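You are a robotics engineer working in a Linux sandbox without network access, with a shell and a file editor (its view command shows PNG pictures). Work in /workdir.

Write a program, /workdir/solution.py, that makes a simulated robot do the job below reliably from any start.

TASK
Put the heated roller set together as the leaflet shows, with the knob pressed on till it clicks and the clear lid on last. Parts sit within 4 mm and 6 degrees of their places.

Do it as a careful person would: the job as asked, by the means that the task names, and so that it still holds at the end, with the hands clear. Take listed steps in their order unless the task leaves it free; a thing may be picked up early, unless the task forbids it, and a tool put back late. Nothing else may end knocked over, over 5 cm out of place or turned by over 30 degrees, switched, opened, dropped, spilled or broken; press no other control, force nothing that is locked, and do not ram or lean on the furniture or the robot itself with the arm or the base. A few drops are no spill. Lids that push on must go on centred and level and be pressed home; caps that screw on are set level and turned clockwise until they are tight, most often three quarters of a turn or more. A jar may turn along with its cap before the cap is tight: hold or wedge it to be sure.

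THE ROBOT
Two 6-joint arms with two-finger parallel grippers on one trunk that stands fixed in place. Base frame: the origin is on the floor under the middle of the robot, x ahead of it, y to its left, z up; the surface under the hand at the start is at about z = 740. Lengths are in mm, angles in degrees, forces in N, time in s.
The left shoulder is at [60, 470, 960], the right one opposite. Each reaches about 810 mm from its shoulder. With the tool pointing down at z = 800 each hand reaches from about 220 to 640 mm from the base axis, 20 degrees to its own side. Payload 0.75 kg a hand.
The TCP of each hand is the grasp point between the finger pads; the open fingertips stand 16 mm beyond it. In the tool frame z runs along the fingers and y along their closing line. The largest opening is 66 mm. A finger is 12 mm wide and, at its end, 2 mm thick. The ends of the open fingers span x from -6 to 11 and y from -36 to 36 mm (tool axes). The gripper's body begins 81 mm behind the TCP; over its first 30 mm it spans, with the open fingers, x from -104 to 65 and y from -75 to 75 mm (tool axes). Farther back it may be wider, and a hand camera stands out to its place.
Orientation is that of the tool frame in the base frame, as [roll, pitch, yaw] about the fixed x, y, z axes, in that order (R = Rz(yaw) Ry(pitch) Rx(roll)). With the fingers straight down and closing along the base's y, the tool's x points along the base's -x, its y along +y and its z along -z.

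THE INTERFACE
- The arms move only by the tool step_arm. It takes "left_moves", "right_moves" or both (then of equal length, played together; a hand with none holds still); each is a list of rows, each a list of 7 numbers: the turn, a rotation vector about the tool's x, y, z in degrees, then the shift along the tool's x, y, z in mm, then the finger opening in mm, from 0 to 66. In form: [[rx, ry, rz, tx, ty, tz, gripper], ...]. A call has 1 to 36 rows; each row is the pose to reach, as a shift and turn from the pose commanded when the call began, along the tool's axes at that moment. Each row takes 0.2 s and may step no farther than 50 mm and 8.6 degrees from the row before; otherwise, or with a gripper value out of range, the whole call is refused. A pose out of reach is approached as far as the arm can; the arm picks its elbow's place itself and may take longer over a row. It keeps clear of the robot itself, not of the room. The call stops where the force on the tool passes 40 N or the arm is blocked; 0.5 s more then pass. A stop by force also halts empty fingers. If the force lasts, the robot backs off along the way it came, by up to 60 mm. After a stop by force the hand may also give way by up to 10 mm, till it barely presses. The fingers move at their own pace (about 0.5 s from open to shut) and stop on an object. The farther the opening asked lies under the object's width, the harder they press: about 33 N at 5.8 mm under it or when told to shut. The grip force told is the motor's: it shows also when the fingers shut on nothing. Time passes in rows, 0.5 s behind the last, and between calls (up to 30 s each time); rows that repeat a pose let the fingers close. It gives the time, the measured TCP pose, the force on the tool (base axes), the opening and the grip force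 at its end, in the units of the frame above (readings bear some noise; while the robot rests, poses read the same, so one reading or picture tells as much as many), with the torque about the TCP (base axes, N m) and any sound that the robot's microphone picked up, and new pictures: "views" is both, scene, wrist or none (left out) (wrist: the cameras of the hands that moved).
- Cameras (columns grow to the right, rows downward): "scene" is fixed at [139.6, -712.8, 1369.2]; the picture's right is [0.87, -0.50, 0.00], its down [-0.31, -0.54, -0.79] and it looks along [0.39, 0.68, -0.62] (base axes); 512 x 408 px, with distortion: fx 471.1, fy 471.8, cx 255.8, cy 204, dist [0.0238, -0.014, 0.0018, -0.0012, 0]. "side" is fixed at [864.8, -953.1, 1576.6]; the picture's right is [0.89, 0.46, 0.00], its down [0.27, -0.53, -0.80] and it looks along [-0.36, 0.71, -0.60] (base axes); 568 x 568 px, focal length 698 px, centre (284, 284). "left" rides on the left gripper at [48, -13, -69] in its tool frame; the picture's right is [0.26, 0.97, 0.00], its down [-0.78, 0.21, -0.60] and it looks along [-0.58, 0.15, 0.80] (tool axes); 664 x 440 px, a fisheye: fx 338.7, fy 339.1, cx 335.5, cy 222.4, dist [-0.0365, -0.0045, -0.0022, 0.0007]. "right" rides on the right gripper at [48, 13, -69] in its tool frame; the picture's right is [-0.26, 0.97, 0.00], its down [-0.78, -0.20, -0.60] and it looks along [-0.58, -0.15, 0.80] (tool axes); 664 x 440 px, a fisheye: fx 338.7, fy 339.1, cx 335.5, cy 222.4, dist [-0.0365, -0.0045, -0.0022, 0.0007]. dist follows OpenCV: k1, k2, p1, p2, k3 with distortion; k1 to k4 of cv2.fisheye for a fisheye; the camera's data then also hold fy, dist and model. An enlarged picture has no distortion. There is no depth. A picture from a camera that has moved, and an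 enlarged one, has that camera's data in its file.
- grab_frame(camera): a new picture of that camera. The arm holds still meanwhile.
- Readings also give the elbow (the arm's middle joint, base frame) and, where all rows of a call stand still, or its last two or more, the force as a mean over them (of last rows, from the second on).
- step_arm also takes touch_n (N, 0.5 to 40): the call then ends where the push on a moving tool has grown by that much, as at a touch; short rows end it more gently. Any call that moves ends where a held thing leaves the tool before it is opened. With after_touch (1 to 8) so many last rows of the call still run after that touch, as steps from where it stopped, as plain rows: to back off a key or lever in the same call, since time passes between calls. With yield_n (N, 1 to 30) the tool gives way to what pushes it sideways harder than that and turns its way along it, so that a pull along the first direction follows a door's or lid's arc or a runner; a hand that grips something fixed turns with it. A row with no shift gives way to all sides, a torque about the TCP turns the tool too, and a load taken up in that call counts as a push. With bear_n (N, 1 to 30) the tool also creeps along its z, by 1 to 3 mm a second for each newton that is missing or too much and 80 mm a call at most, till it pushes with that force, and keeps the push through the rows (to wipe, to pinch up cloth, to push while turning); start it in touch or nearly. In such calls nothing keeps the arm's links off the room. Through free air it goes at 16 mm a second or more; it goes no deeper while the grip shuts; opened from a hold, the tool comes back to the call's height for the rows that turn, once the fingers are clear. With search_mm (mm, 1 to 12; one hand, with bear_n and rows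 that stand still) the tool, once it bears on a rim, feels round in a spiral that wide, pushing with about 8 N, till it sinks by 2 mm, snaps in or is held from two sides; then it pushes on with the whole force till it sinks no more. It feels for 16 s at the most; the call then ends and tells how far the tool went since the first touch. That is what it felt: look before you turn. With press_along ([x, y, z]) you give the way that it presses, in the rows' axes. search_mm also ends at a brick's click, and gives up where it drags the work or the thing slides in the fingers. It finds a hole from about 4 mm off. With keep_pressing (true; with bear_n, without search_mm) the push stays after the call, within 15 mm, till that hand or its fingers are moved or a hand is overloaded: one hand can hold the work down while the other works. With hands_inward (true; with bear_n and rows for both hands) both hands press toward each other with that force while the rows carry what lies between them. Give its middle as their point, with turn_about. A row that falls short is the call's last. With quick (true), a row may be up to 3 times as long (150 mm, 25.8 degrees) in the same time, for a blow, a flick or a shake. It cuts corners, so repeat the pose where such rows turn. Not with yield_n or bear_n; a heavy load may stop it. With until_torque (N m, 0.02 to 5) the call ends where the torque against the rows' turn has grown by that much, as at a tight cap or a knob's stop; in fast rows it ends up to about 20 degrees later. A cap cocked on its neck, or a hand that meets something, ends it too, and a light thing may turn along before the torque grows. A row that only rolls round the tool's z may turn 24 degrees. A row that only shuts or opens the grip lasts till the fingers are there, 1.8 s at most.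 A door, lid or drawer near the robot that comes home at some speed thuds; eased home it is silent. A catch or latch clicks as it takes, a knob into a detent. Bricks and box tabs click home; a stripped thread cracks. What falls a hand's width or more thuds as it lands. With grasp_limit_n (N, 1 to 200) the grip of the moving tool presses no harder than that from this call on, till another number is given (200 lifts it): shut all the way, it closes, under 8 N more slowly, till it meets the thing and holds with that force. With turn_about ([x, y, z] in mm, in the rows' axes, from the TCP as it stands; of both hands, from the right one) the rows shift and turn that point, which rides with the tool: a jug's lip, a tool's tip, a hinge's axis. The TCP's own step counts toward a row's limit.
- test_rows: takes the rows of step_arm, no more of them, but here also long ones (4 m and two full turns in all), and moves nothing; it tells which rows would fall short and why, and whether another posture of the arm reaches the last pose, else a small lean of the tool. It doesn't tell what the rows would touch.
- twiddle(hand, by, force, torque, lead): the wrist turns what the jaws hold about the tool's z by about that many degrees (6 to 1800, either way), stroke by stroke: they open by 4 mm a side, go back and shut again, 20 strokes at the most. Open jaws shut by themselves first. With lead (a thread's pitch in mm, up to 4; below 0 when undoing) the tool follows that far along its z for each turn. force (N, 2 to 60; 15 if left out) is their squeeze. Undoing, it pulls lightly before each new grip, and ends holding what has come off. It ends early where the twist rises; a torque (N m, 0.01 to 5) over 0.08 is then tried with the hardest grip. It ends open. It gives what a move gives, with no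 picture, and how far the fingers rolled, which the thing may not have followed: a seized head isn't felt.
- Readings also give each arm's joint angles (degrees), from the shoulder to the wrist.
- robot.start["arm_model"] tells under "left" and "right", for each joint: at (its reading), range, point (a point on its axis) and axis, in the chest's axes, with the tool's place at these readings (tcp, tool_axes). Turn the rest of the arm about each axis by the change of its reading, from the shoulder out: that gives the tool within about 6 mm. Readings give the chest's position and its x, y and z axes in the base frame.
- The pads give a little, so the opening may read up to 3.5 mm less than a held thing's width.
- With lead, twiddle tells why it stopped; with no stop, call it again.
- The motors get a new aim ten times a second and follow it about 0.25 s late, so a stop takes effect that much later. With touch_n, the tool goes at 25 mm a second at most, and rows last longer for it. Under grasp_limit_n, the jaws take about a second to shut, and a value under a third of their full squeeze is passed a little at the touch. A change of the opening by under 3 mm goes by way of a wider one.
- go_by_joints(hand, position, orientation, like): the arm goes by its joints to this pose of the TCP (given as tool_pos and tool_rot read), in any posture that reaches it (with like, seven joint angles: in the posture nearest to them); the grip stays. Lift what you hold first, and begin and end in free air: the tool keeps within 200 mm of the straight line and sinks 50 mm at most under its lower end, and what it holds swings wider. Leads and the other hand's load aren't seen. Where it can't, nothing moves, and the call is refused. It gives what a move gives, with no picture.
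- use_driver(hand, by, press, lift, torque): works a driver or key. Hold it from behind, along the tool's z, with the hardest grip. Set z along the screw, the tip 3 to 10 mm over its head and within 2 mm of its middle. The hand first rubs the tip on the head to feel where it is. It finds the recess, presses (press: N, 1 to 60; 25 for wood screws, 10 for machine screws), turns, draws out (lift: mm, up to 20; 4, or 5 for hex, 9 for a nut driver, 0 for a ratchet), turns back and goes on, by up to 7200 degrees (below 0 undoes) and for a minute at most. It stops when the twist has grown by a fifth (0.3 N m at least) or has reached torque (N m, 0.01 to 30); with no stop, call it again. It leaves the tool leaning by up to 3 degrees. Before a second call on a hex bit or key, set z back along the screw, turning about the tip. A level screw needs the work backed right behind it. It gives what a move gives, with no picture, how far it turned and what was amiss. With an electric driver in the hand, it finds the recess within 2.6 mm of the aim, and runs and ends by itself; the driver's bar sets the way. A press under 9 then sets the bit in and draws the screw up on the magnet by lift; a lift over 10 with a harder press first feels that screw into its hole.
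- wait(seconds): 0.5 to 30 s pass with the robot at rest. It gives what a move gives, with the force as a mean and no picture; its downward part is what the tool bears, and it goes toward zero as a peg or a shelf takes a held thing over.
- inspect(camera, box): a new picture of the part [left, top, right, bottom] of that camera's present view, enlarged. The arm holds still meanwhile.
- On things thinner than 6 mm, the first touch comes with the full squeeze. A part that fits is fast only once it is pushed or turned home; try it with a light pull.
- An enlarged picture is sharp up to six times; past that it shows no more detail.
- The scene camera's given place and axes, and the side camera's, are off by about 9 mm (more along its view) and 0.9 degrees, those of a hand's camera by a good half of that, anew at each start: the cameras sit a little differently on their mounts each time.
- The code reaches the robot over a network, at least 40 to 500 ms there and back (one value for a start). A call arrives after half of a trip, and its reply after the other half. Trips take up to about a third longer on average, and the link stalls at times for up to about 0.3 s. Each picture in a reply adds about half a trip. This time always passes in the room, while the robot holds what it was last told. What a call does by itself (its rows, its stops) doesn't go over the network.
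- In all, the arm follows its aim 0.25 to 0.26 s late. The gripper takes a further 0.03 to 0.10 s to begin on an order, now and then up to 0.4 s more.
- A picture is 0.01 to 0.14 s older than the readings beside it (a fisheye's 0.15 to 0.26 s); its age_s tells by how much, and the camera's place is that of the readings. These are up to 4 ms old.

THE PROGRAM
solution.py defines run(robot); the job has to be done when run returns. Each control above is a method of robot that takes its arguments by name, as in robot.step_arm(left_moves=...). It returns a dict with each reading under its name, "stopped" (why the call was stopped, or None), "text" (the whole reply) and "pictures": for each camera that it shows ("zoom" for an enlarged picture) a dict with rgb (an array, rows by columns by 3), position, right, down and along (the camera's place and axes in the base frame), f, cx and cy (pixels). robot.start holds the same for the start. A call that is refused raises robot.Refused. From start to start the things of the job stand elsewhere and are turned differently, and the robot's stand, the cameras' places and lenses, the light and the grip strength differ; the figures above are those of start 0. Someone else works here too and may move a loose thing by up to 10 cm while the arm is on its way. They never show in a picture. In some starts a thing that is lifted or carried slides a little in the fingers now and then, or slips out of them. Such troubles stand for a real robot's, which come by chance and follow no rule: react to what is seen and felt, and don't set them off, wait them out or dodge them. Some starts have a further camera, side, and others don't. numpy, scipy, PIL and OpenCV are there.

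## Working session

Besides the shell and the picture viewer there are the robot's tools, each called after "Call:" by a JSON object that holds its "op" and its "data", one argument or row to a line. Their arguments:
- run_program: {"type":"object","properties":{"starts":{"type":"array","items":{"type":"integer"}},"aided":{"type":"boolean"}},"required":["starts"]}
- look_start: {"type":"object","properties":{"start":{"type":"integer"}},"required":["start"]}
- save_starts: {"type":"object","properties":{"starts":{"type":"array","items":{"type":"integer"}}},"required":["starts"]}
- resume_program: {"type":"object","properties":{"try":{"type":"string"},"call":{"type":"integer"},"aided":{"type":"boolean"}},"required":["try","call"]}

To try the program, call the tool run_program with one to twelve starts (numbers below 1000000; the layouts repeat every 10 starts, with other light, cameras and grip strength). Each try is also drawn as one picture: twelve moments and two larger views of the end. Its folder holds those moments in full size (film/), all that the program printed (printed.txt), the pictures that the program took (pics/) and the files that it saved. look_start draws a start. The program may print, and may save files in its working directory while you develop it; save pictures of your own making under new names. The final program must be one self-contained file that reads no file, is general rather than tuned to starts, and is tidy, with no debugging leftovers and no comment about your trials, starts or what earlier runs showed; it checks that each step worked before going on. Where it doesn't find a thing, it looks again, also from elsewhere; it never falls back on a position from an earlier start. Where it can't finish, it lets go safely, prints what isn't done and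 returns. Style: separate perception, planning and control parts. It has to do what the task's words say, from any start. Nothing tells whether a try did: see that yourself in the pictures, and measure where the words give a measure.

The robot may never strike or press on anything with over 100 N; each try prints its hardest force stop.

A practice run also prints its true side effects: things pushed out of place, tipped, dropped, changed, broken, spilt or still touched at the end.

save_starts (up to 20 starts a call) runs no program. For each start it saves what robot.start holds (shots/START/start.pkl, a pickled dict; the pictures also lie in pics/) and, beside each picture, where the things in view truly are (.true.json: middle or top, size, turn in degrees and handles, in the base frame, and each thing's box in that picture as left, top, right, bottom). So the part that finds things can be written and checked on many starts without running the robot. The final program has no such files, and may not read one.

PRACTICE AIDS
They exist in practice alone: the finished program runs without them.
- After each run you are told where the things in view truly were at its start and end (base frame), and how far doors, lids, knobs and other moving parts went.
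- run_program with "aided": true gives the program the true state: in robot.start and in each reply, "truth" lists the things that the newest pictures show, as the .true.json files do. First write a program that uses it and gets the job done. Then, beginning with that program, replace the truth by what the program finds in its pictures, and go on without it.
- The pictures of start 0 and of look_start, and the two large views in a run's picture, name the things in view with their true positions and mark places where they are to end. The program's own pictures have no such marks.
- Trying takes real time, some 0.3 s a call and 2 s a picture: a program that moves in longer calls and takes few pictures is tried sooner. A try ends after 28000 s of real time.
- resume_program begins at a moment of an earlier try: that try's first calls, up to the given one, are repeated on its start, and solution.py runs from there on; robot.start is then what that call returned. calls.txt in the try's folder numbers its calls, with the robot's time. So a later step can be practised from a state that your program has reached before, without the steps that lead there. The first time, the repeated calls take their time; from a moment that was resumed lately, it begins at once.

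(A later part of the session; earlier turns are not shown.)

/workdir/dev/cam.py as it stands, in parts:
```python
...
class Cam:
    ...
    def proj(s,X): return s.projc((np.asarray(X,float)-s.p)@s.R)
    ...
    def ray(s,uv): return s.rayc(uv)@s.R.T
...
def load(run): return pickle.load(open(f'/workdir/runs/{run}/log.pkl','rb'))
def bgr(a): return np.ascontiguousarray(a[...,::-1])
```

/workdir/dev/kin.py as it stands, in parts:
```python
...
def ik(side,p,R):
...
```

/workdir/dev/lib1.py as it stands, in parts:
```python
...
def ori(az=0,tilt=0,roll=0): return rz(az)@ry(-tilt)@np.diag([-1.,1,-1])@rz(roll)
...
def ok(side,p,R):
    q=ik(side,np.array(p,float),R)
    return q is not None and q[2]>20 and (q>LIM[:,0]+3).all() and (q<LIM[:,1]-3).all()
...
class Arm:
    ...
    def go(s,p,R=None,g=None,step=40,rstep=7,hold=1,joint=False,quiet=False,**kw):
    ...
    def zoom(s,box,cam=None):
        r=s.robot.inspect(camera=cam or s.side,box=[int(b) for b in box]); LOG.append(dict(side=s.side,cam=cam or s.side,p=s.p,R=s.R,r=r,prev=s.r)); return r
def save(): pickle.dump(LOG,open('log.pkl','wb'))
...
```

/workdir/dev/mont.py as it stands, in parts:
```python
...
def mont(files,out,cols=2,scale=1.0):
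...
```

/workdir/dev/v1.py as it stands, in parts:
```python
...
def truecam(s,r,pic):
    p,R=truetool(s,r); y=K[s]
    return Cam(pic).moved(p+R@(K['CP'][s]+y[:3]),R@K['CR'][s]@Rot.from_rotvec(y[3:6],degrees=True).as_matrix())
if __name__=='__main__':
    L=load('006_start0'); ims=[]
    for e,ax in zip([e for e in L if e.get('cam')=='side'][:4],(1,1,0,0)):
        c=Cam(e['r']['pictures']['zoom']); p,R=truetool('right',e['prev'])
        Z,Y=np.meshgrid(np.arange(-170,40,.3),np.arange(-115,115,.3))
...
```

View /workdir/dev/m.png

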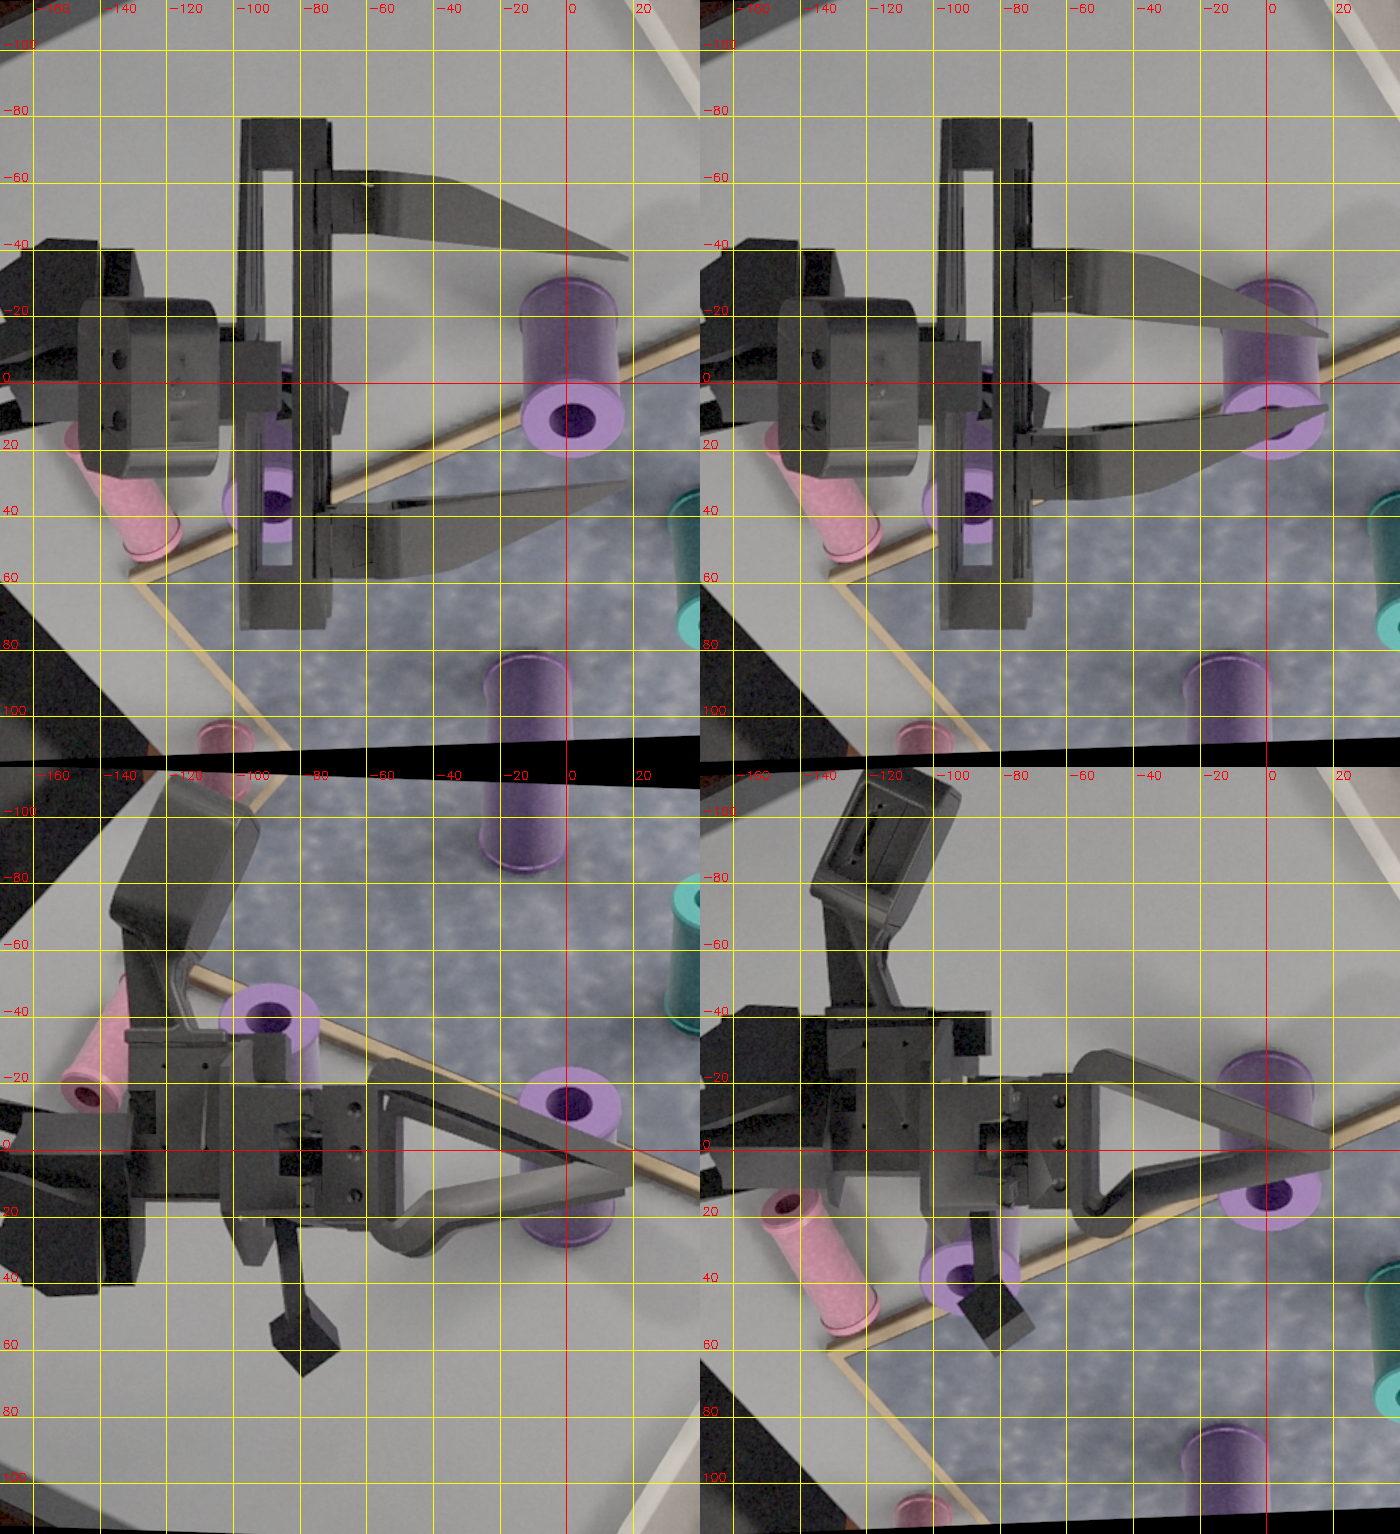

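View /workdir/dev/m2.png

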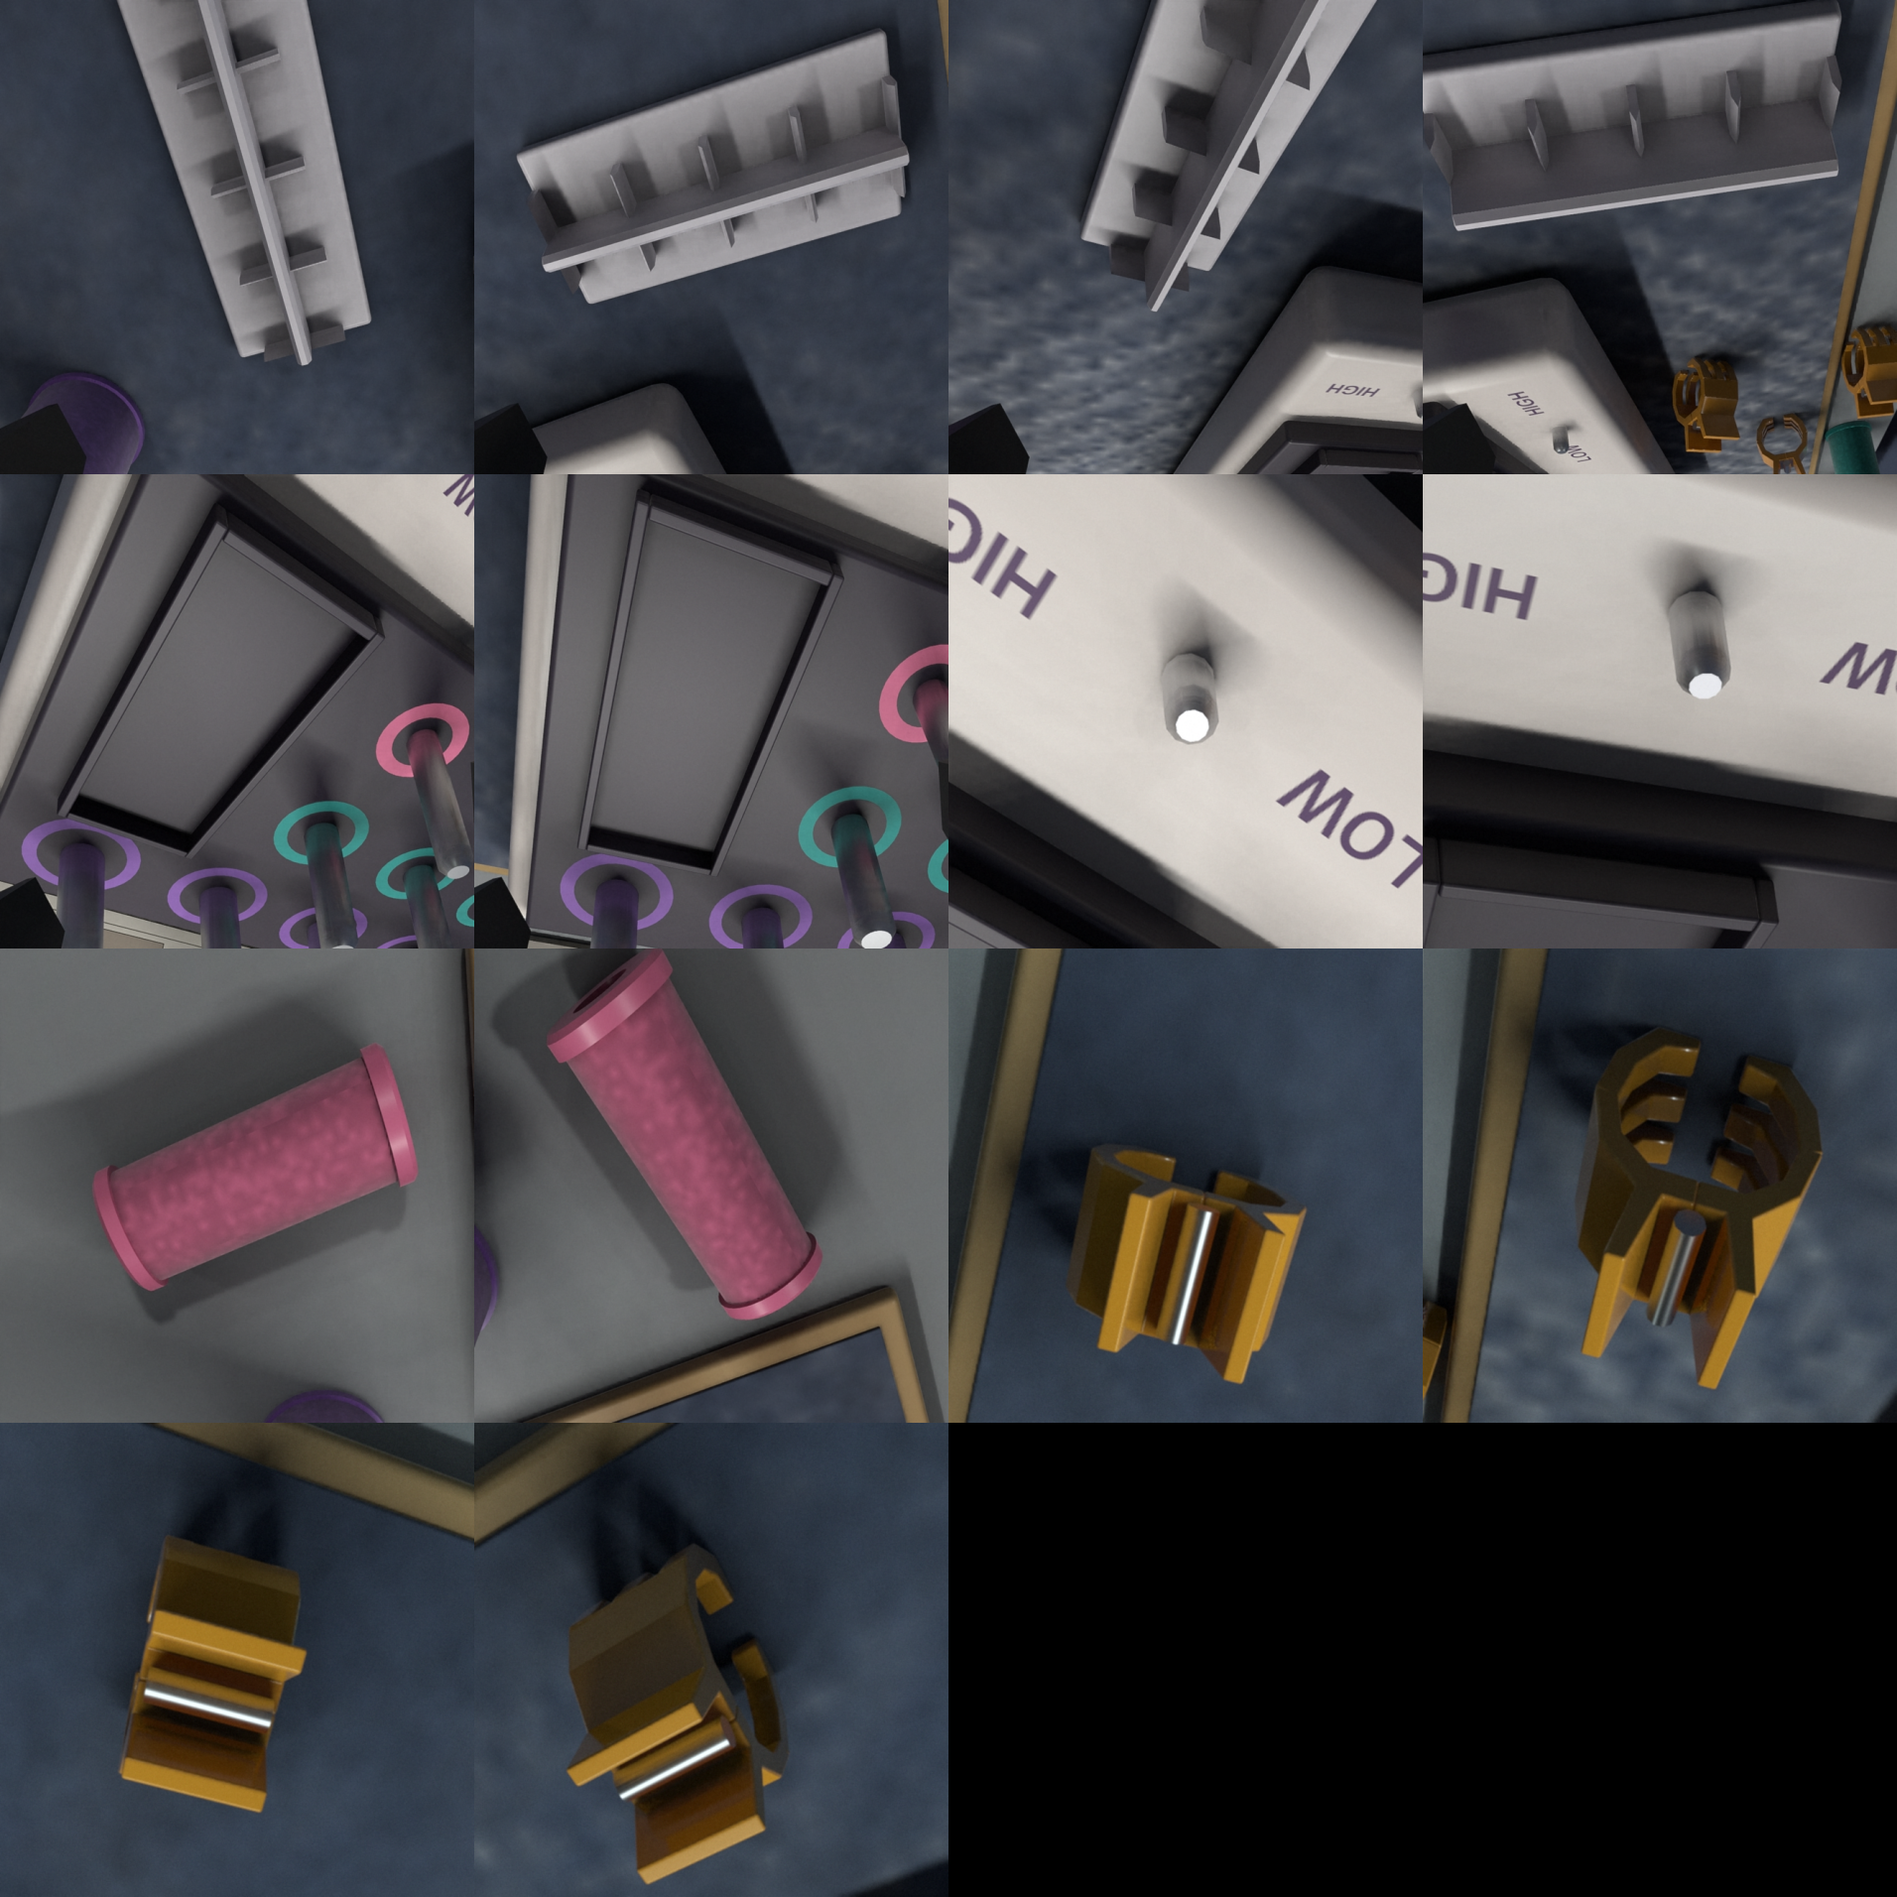

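```bash
mkdir -p /workdir/src; cd /workdir/dev; cat > tri.py <<'E'
from v1 import *
np.set_printoptions(suppress=True,linewidth=200,precision=1)
L=load('006_start0'); Z=[e for e in L if e.get('cam') in ('left','right')]
C=[truecam(e['side'],e['prev'],e['r']['pictures']['zoom']) for e in Z]
def pix(x,y): k=int(x//478)+4*int(y//478); return C[k],np.array([(x%478+.5)/.72-.5,(y%478+.5)/.72-.5])
def tri(*pts):
    A=np.zeros((3,3)); b=np.zeros(3)
    for p in pts:
        c,uv=pix(*p); d=c.ray(uv); M=np.eye(3)-np.outer(d,d); A+=M; b+=M@c.p
    X=np.linalg.solve(A,b); return X,[round(float(np.linalg.norm(pix(*p)[0].proj(X)-pix(*p)[1])),1) for p in pts]
def onz(p,z): c,uv=pix(*p); return c.onz(uv,z)
if __name__=='__main__':
    rk=lambda X:(X-[407,-106,748])@rz(-96)
    for n,p in dict(c1=[(245,359),(522,156),(1090,239)],c2=[(374,323),(594,305),(1219,271)],c3=[(891,31),(1855,15)],r1=[(307,366),(549,270),(1163,312),(1468,230)],r2=[(915,160),(1852,174)]).items():
        X,e=tri(*p); print(n,rk(X),e)
    O=np.array([561.5,67.4,793.6])
    for n,p in dict(w1=[(222,530),(645,507)],w2=[(387,641),(850,580)],w3=[(190,862),(721,880)],w4=[(59,819),(584,853)],pinktop=[(461,878),],tealtop=[(346,957),(883,946)],shaft=[(1201,731),(1718,691)]).items():
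        if len(p)>1: X,e=tri(*p); print(n,X-O,e)
    # pictures with grids
    def rect(c,O,a,b,ra,rb,res,grid=10):
        U,V=np.meshgrid(np.arange(*ra,res),np.arange(*rb,res)); uv=c.proj(O+U[...,None]*a+V[...,None]*b).astype(np.float32)
        im=bgr(cv2.remap(c.rgb,uv[...,0],uv[...,1],cv2.INTER_CUBIC)); im=(255*(im/255.)**.7).astype(np.uint8); o=im.copy()
        for u in range(int(np.ceil(ra[0]/grid))*grid,ra[1],grid): x=int(round((u-ra[0])/res)); cv2.line(o,(x,0),(x,2000),(0,255,255) if u else (0,0,255)); cv2.putText(im,str(u),(x+2,12),0,.4,(0,255,0))
        for u in range(int(np.ceil(rb[0]/grid))*grid,rb[1],grid): x=int(round((u-rb[0])/res)); cv2.line(o,(0,x),(2000,x),(0,255,255) if u else (0,0,255)); cv2.putText(im,str(u),(2,x-2),0,.4,(0,255,0))
        return cv2.addWeighted(im,.7,o,.3,0)
    R=rz(3); Oc=np.array([371,124,748.])
    ims=[rect(C[11],Oc+R[:,1]*9,R[:,0],-R[:,2],(-22,22),(-42,4),.09,5)]
    ims.append(rect(C[10],Oc+R[:,2]*38,R[:,0],R[:,1],(-22,22),(-22,22),.09,5))
    R=rz(-96); Ok=np.array([407,-106,748.])
    ims.append(rect(C[2],Ok-R[:,1]*0,R[:,0],-R[:,2],(-22,22),(-36,10),.09,5))
    ims.append(rect(C[3],Ok,R[:,1],-R[:,2],(-50,50),(-40,30),.2,10))
    mont(ims,'m.png',4,1)
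E
python3 tri.py
```

```text
c1 [20.7 40.7  5.8] [4.5, 6.5, 3.9]
c2 [-19.7  40.5   6. ] [3.5, 4.2, 3.0]
c3 [ 21.5 -51.3   7.2] [1.1, 1.2]
r1 [ 0.7 39.3 27.3] [3.4, 3.5, 3.2, 1.3]
r2 [  1.1 -50.5  27.8] [0.2, 0.2]
w1 [ -72.1 -102.8    7.4] [0.6, 0.6]
w2 [-72.1 -54.8   5.7] [1.5, 1.7]
w3 [ 29.9 -54.8   3.2] [0.8, 0.8]
w4 [  28.6 -103.1    4.8] [0.3, 0.3]
tealtop [-264.8 -347.   353.9] [108773405.0, 150181406.8]
shaft [-103.8  -77.2    1.6] [2.7, 2.7]
```

View /workdir/dev/m.png

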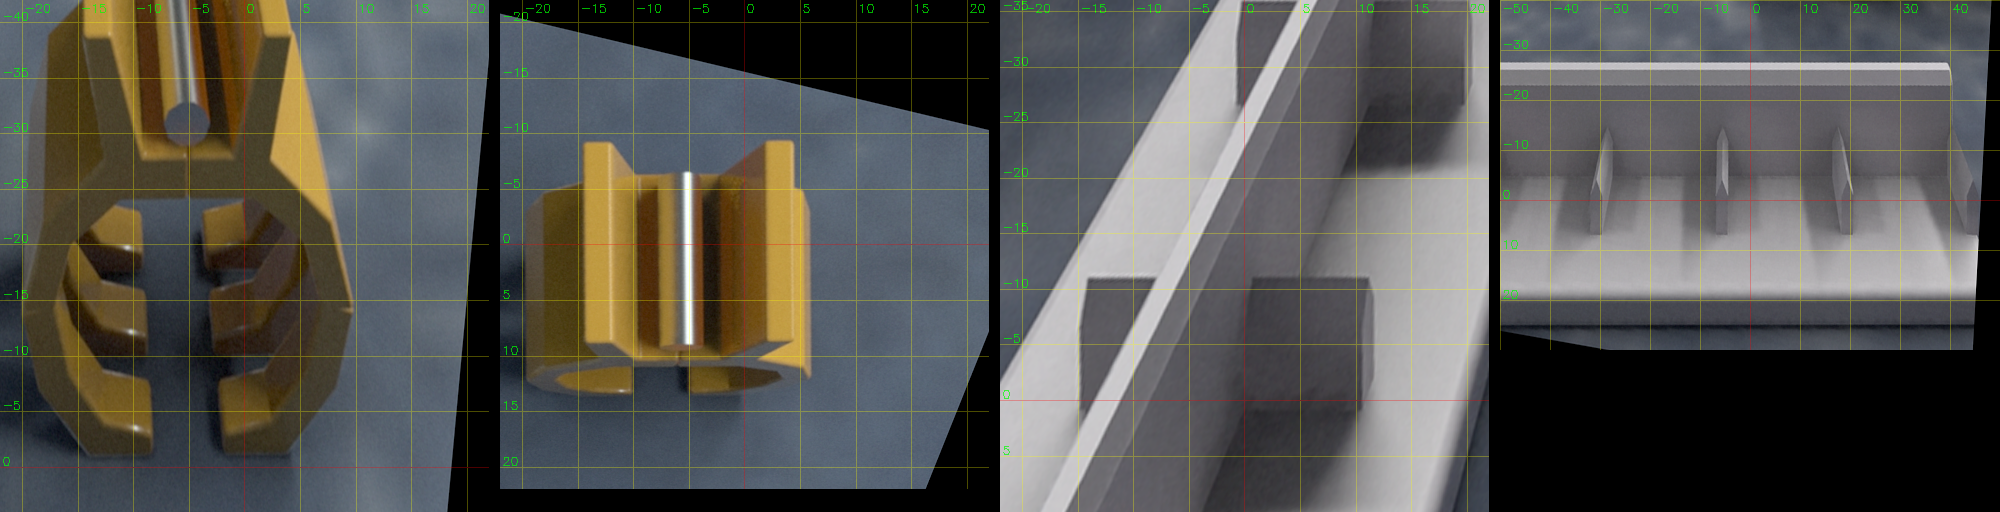

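```bash
cd /workdir/src; cat > 10_geometry.py <<'E'
# ======================================================================================
# Geometry
# ======================================================================================

EX, EY, EZ = np.eye(3)


def rot(axis, degrees):
    return cv2.Rodrigues(np.asarray(axis, float) * np.radians(degrees))[0]


def rotvec(R):
    """The rotation vector of R, in degrees."""
    return Rotation.from_matrix(R[:3, :3]).as_rotvec(degrees=True)


def unit(v):
    return v / np.maximum(np.linalg.norm(v, axis=-1, keepdims=True), 1e-9)


def angle(a, b):
    return float(np.degrees(np.arccos(np.clip(unit(a) @ unit(b), -1, 1))))


def heading(v):
    return float(np.degrees(np.arctan2(v[1], v[0])))


def pose(p=(0, 0, 0), R=None):
    T = np.eye(4)
    T[:3, 3] = p
    if R is not None:
        T[:3, :3] = R
    return T


def inv(T):
    return pose(-T[:3, :3].T @ T[:3, 3], T[:3, :3].T)


def apply(T, points):
    return np.asarray(points, float) @ T[:3, :3].T + T[:3, 3]


def shifted(T, by):
    return pose(T[:3, 3] + by, T[:3, :3])


def nudged(T, x):
    """T shifted by x[:3] and turned about its own origin by x[3:] degrees, in the outer axes."""
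    return pose(T[:3, 3] + x[:3], rot(x[3:6], 1.0) @ T[:3, :3])


def offset(A, B):
    """The shift and turn that take pose A to pose B, in the outer axes."""
    return np.r_[B[:3, 3] - A[:3, 3], rotvec(B[:3, :3] @ A[:3, :3].T)]


def turn_between(a, b):
    axis = np.cross(a, b)
    return rot(unit(axis), angle(a, b))


def ramp(x, low, high):
    return np.clip((x - low) / (high - low), 0, 1)


def box(x, y, z):
    return np.array(list(itertools.product(x, y, z)), float)


def disc(radius, z, centre=(0, 0), sides=24):
    a = np.linspace(0, 2 * np.pi, sides, endpoint=False)
    return np.c_[centre[0] + radius * np.cos(a), centre[1] + radius * np.sin(a), np.full(sides, float(z))]


def lathe(profile, centre=(0, 0), sides=24):
    return np.concatenate([disc(r, z, centre, sides) for r, z in profile])


def prism(profile, y):
    return np.array([(x, v, z) for x, z in profile for v in y], float)


class Shape:
    """A rigid body made of convex pieces, with points sampled along its edges."""

    def __init__(self, pieces, step=2.0):
        self.pieces = [np.asarray(p, float) for p in pieces]
        self.corners = np.concatenate(self.pieces)
        self.middle = (self.corners.min(0) + self.corners.max(0)) / 2
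        self.radius = np.linalg.norm(self.corners - self.middle, axis=1).max()
        planes, samples, owner = [], [], []
        for k, piece in enumerate(self.pieces):
            hull = ConvexHull(piece)
            planes.append(np.unique(hull.equations.round(5), axis=0))
            for f, neighbours in enumerate(hull.neighbors):
                for corner, g in enumerate(neighbours):
                    na, nb = hull.equations[[f, g], :3]
                    if g < f or na @ nb > 0.9999:
                        continue
                    a, b = piece[np.delete(hull.simplices[f], corner)]
                    n = max(1, round(np.linalg.norm(b - a) / step))
                    samples += [(a + (b - a) * (i + 0.5) / n, unit(b - a), na, nb) for i in range(n)]
                    owner += [k] * n
        self.planes = np.concatenate(planes)
        self.first = np.cumsum([0] + [len(p) for p in planes[:-1]])
        samples = np.array(samples)
        depth = self._depths(samples[:, 0])
        depth[np.arange(len(owner)), owner] = np.inf
        self.edge, self.along, self.face_a, self.face_b = samples[depth.min(1) > 0.05].transpose(1, 0, 2)

    def _depths(self, points):
        return np.maximum.reduceat(points @ self.planes[:, :3].T + self.planes[:, 3], self.first, axis=1)

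    def distance(self, points):
        """A lower bound of each point's distance from the body; negative inside."""
        return self._depths(points).min(1)

    def hides(self, eye, points, margin=0.0, short=0.4):
        """Whether the body, grown by the margin, lies between the eye and each point."""
        ray = points - eye
        reach = np.linalg.norm(ray, axis=1)
        rate = (ray / reach[:, None]) @ self.planes[:, :3].T
        rate[np.abs(rate) < 1e-9] = 1e-9
        t = -(self.planes[:, :3] @ eye + self.planes[:, 3] - margin) / rate
        enter = np.maximum.reduceat(np.where(rate < 0, t, -np.inf), self.first, axis=1)
        leave = np.minimum.reduceat(np.where(rate > 0, t, np.inf), self.first, axis=1)
        return ((enter < leave) & (leave > 0) & (enter < reach[:, None] - short)).any(1)

    def edges_from(self, eye, creases=False, halo=1.0):
        """Visible edge points, their tangents and outward directions, and which are on the outline."""
        sight = eye - self.edge
        front_a, front_b = (self.face_a * sight).sum(1) > 0, (self.face_b * sight).sum(1) > 0
        take = front_a != front_b
        if creases:
            take |= front_a & front_b & ((self.face_a * self.face_b).sum(1) < 0.8)
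        take[take] = ~self.hides(eye, self.edge[take], margin=-0.05)
        points, along, sight = self.edge[take], self.along[take], sight[take]
        out = unit(np.cross(along, sight))
        out *= np.where((out * (self.face_a + self.face_b)[take]).sum(1) < 0, -1, 1)[:, None]
        outline = ~self.hides(eye, points + halo * out, short=-1e3)
        keep = outline | creases
        return points[keep], along[keep], out[keep], outline[keep]

    @functools.lru_cache(maxsize=None)
    def skin(self, step):
        """Points on the surface, about a step apart."""
        points = [self.edge]
        for piece in self.pieces:
            for a, b, c in piece[ConvexHull(piece).simplices]:
                n = int(max(np.linalg.norm(b - a), np.linalg.norm(c - a), np.linalg.norm(c - b)) / step * 1.5) + 1
                u, v = np.array([(i, j) for i in range(n + 1) for j in range(n + 1 - i)]).T / n
                points.append(a + u[:, None] * (b - a) + v[:, None] * (c - a))
        points = np.concatenate([self.corners] + points)
        points = points[self.distance(points) > -0.1]
        tree, taken, keep = cKDTree(points), np.zeros(len(points), bool), []
        for i in range(len(points)):
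            if not taken[i]:
                keep.append(i)
                taken[tree.query_ball_point(points[i], step * 0.8)] = True
        return points[keep]


E
cat > 00_head.py <<'E'
"""Puts the heated roller set together: rollers, clip rack, clips, knob and, last, the lid.

Lengths are in mm and angles in degrees. Poses are 4 x 4 matrices in the robot's base frame.
"""
import functools
import itertools

import cv2
import numpy as np
from scipy import ndimage
from scipy.spatial import ConvexHull, cKDTree
from scipy.spatial.transform import Rotation


E
cd ../dev; cat > meas.py <<'E'
from v1 import *
def rect(c,O,a,b,ra,rb,res,grid=10,gam=.7):
    U,V=np.meshgrid(np.arange(*ra,res),np.arange(*rb,res)); uv=c.proj(O+U[...,None]*np.array(a)+V[...,None]*np.array(b)).astype(np.float32)
    im=bgr(cv2.remap(c.rgb,uv[...,0],uv[...,1],cv2.INTER_CUBIC)); im=(255*(im/255.)**gam).astype(np.uint8); o=im.copy()
    for u in range(int(np.ceil(ra[0]/grid))*grid,int(ra[1]),grid): x=int(round((u-ra[0])/res)); cv2.line(o,(x,0),(x,2000),(0,255,255) if u else (0,0,255)); cv2.putText(im,str(u),(x+2,12),0,.4,(0,255,0))
    for u in range(int(np.ceil(rb[0]/grid))*grid,int(rb[1]),grid): x=int(round((u-rb[0])/res)); cv2.line(o,(0,x),(2000,x),(0,255,255) if u else (0,0,255)); cv2.putText(im,str(u),(2,x-2),0,.4,(0,255,0))
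    return cv2.addWeighted(im,.7,o,.3,0)
E
cd /workdir; cat > solution.py <<'E'
import sys; sys.path.insert(0,'/workdir/dev')
from lib1 import *
from cam import *
def run(robot):
    L=Arm(robot,'left'); A=Arm(robot,'right')
    def look(A,X,p,az,tilt,roll=0,zb=(100,),tag=''):
        R=ori(az,tilt,roll)
        if not ok(A.side,p,R): print('no',X,az,tilt,p,ik(A.side,np.array(p,float),R)); return
        r=A.go(p,R,joint=True,hold=3,views='wrist',g=0); c=Cam(r['pictures'][A.side]).proj(X)
        print(tag,c)
        for z in zb:
            x0=np.clip(c[0]-z,0,664-2*z); y0=np.clip(c[1]-z,0,440-2*z)
            A.zoom([x0,y0,x0+2*z,y0+2*z])
    A.go([300,-480,1050],ori(0,0),joint=True)
    look(L,[562,68,790],[560,150,1020],-35,25,zb=(130,),tag='base top')
    look(L,[562,68,790],[590,130,1000],-35,45,170,zb=(150,),tag='base top')
    look(L,[562,150,820],[420,170,920],-10,25,zb=(100,),tag='posts')
    look(L,[546,384,850],[540,384,1040],0,-10,zb=(140,60),tag='lid')
    look(L,[546,384,850],[540,384,1040],-90,0,zb=(140,60),tag='lid')
    look(L,[546,384,800],[420,384,980],0,10,zb=(140,),tag='lid')
    look(L,[546,384,850],[530,460,950],-90,25,zb=(80,),tag='lid')
    look(L,[546,384,850],[470,384,930],0,25,zb=(80,),tag='lid')
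    look(L,[325,345,750],[335,345,900],0,0,zb=(50,),tag='knob')
    look(L,[325,345,750],[335,380,850],-90,20,zb=(50,),tag='knob')
    look(L,[200,200,830],[350,200,1000],-150,0,zb=(),tag='platform')
    look(L,[200,200,830],[350,400,1000],-100,0,zb=(),tag='platform')
    L.go([300,480,1050],ori(0,0),joint=True)
    look(A,[540,-12,794],[560,0,980],45,40,170,zb=(60,),tag='well')
    look(A,[500,-50,780],[470,-130,900],70,20,0,zb=(120,),tag='side')
    save()
E
```

```text
(no output)
```

Call:
{"op": "run_program", "data": {
  "starts": [0],
  "aided": true
}}

```text
start 0: the program ran to its end; ended at 63 s after 30 calls; force stops 0; side effects: none; picture: runs/007_start0/film.png
truly, at the start (base frame, mm): large hair roller middle [561.0, -350.0, 771.0], turned -102.0 degrees; large hair roller middle [729.0, -191.0, 758.0], turned -101.0 degrees; large hair roller middle [455.0, -190.0, 779.0], turned -10.0 degrees; large hair roller middle [443.0, -368.0, 771.0], turned 4.0 degrees; medium hair roller middle [641.0, -239.0, 779.0], turned -177.0 degrees; medium hair roller middle [321.0, 186.0, 771.0], turned 23.0 degrees; medium hair roller middle [563.0, -238.0, 779.0], turned 49.0 degrees; small hair roller middle [320.0, -216.0, 771.0], turned -49.0 degrees; small hair roller middle [371.0, -369.0, 752.0], turned 10.0 degrees; small hair roller middle [601.0, -166.0, 779.0], turned -5.0 degrees; clip rack middle [407.0, -106.0, 761.0], turned -96.0 degrees; claw clip middle [371.0, 124.0, 767.0], turned 3.0 degrees; claw clip middle [327.0, 53.0, 759.0], turned -104.0 degrees; claw clip middle [578.0, 267.0, 767.0], turned 130.0 degrees; claw clip middle [408.0, 36.0, 767.0], turned -127.0 degrees; clear heater lid middle [546.0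, 384.0, 800.0], turned -179.0 degrees
truly, at the end (base frame, mm): large hair roller middle [561.0, -350.0, 771.0], turned -102.0 degrees; large hair roller middle [729.0, -191.0, 758.0], turned -101.0 degrees; large hair roller middle [455.0, -190.0, 779.0], turned -10.0 degrees; large hair roller middle [443.0, -368.0, 771.0], turned 4.0 degrees; medium hair roller middle [641.0, -239.0, 779.0], turned -177.0 degrees; medium hair roller middle [321.0, 186.0, 771.0], turned 23.0 degrees; medium hair roller middle [563.0, -238.0, 779.0], turned 49.0 degrees; small hair roller middle [320.0, -216.0, 771.0], turned -49.0 degrees; small hair roller middle [371.0, -369.0, 752.0], turned 10.0 degrees; small hair roller middle [601.0, -166.0, 779.0], turned -5.0 degrees; clip rack middle [407.0, -106.0, 761.0], turned -96.0 degrees; claw clip middle [371.0, 124.0, 767.0], turned 3.0 degrees; claw clip middle [327.0, 53.0, 759.0], turned -104.0 degrees; claw clip middle [578.0, 267.0, 767.0], turned 130.0 degrees; claw clip middle [408.0, 36.0, 767.0], turned -127.0 degrees; clear heater lid middle [546.0, 384.0, 800.0], turned -179.0 degrees
ne t 5.3 q [32.1, 31.4, 0.0, 55.4, 1.7, 68.7, -2.5] []
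base top [277.18381839  -3.95103594]
no [562, 68, 790] -35 45 [590, 130, 1000] [  32.00955023   28.0530464    72.58815185    3.738556     34.4547584
 -175.19964091]
left cmd [420. 170. 920.] err [ 0.6  1.4 -3.6] [0.2 0.5 0. ] F [1.9, -1.7, -0.3] None t 8.0 q [45.6, 14.3, 0.0, 103.0, -20.4, 44.2, 47.9] []
posts [308.67421437 196.24487747]
left cmd [ 540.  384. 1040.] err [-2.7  1.3  0.5] [-0.6  0.3  0.2] F [-5.7, 1.4, -2.6] None t 11.4 q [9.1, 37.2, 0.0, 38.5, 2.5, 114.4, 10.1] []
lid [321.8423132  121.12132401]
left cmd [ 540.  384. 1040.] err [ 1.3  2.3 -8.5] [-0.8  1.2  0.7] F [5.4, -0.2, 0.9] None t 16.0 q [9.5, 28.2, 0.0, 55.1, 0.9, 97.7, -79.7] []
lid [345.89349065  75.77023516]
left cmd [420. 384. 980.] err [ 0.3  1.6 -4. ] [-0.6  0.6 -0.1] F [2.7, -0.4, 0.5] None t 20.7 q [14.1, -1.6, 0.0, 108.7, -1.8, 63.7, 14.7] []
lid [308.04547608 171.99726359]
left cmd [530. 460. 950.] err [-3.2 -5.  -3.3] [-1.1  0.5  0. ] F [-3.6, -0.9, -0.6] None t 25.3 q [-8.8, 25.9, 0.0, 79.2, 26.0, 80.8, -104.2] []
lid [358.07374247 135.20730967]
left cmd [470. 384. 930.] err [-0.4  1.4 -4.5] [-0.8  0.9  0.1] F [2.9, -0.2, -0.5] None t 30.4 q [14.1, 3.4, 0.0, 116.2, -8.4, 37.1, 20.0] []
lid [316.04405296 164.21807679]
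left cmd [335. 345. 900.] err [ 1.4 -1.6 -0.2] [-0.7 -0.   0.2] F [2.7, -0.7, -1.1] None t 32.8 q [24.2, -1.7, 0.0, 124.3, 0.8, 57.1, 23.9] []
knob [344.40547608  65.98521842]
left cmd [335. 380. 850.] err [ 1.3 -4.9  4.4] [-0.9 -0.6 -0.1] F [0.8, -0.8, 1.5] None t 37.2 q [4.9, 1.7, 0.0, 134.6, 29.8, 45.4, -106.8] []
knob [316.36854491  77.15063782]
left cmd [ 350.  200. 1000.] err [-1.5  2.4  1.8] [-0.5  0.1  0.6] F [-1.6, 1.3, -1.3] None t 41.1 q [42.6, 7.1, 0.0, 92.2, 0.4, 80.3, -106.8] []
platform [217.13060098 199.5730588 ]
left cmd [ 350.  400. 1000.] err [-1.9 -3.1 -1.1] [-0.6  0.4 -0.5] F [3.1, -1.2, -0.4] None t 44.0 q [13.8, -10.1, 0.0, 113.1, 0.6, 77.3, -86.9] []
platform [184.73709618 262.46462021]
left cmd [ 300.  480. 1050.] err [ 0.5 -1.1 -2.1] [-1.2  0.  -0.9] F [1.9, -0.8, 1.5] None t 48.0 q [-3.1, -22.3, 0.0, 114.7, 1.2, 87.8, -4.1] []
right cmd [560.   0. 980.] err [-1.7  0.  -3.4] [-0.8  0.4  0.2] F [-5.5, -4.8, -1.6] None t 54.2 q [43.0, 46.6, 0.0, 41.8, 1.4, 52.5, 167.2] []
well [343.07930726 258.02949581]
right cmd [ 470. -130.  900.] err [-0.8  3.6 -8.4] [-0.6  0.6  0. ] F [2.9, 2.3, -0.5] None t 62.3 q [36.0, 29.8, 0.0, 81.9, 13.6, 53.4, -40.8] []
side [346.22341813 150.17364837]
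```

```bash
cd /workdir/dev; python3 - <<'E'
from meas import *
L=load('007_start0')
W=[e for e in L if 'cam' not in e and e['r'].get('pictures')]
Z=[e for e in L if 'cam' in e]
print(len(W),len(Z))
mont([bgr(Z[i]['r']['pictures']['zoom']['rgb']) for i in (1,2,3,4,5,6,7,8,9,10,12)]+[cv2.resize(np.vstack([bgr(W[i]['r']['pictures']['left']['rgb']) for i in (9,10)]),(501,664))],'m2.png',4,.72)
E
```

```text
13 13
```

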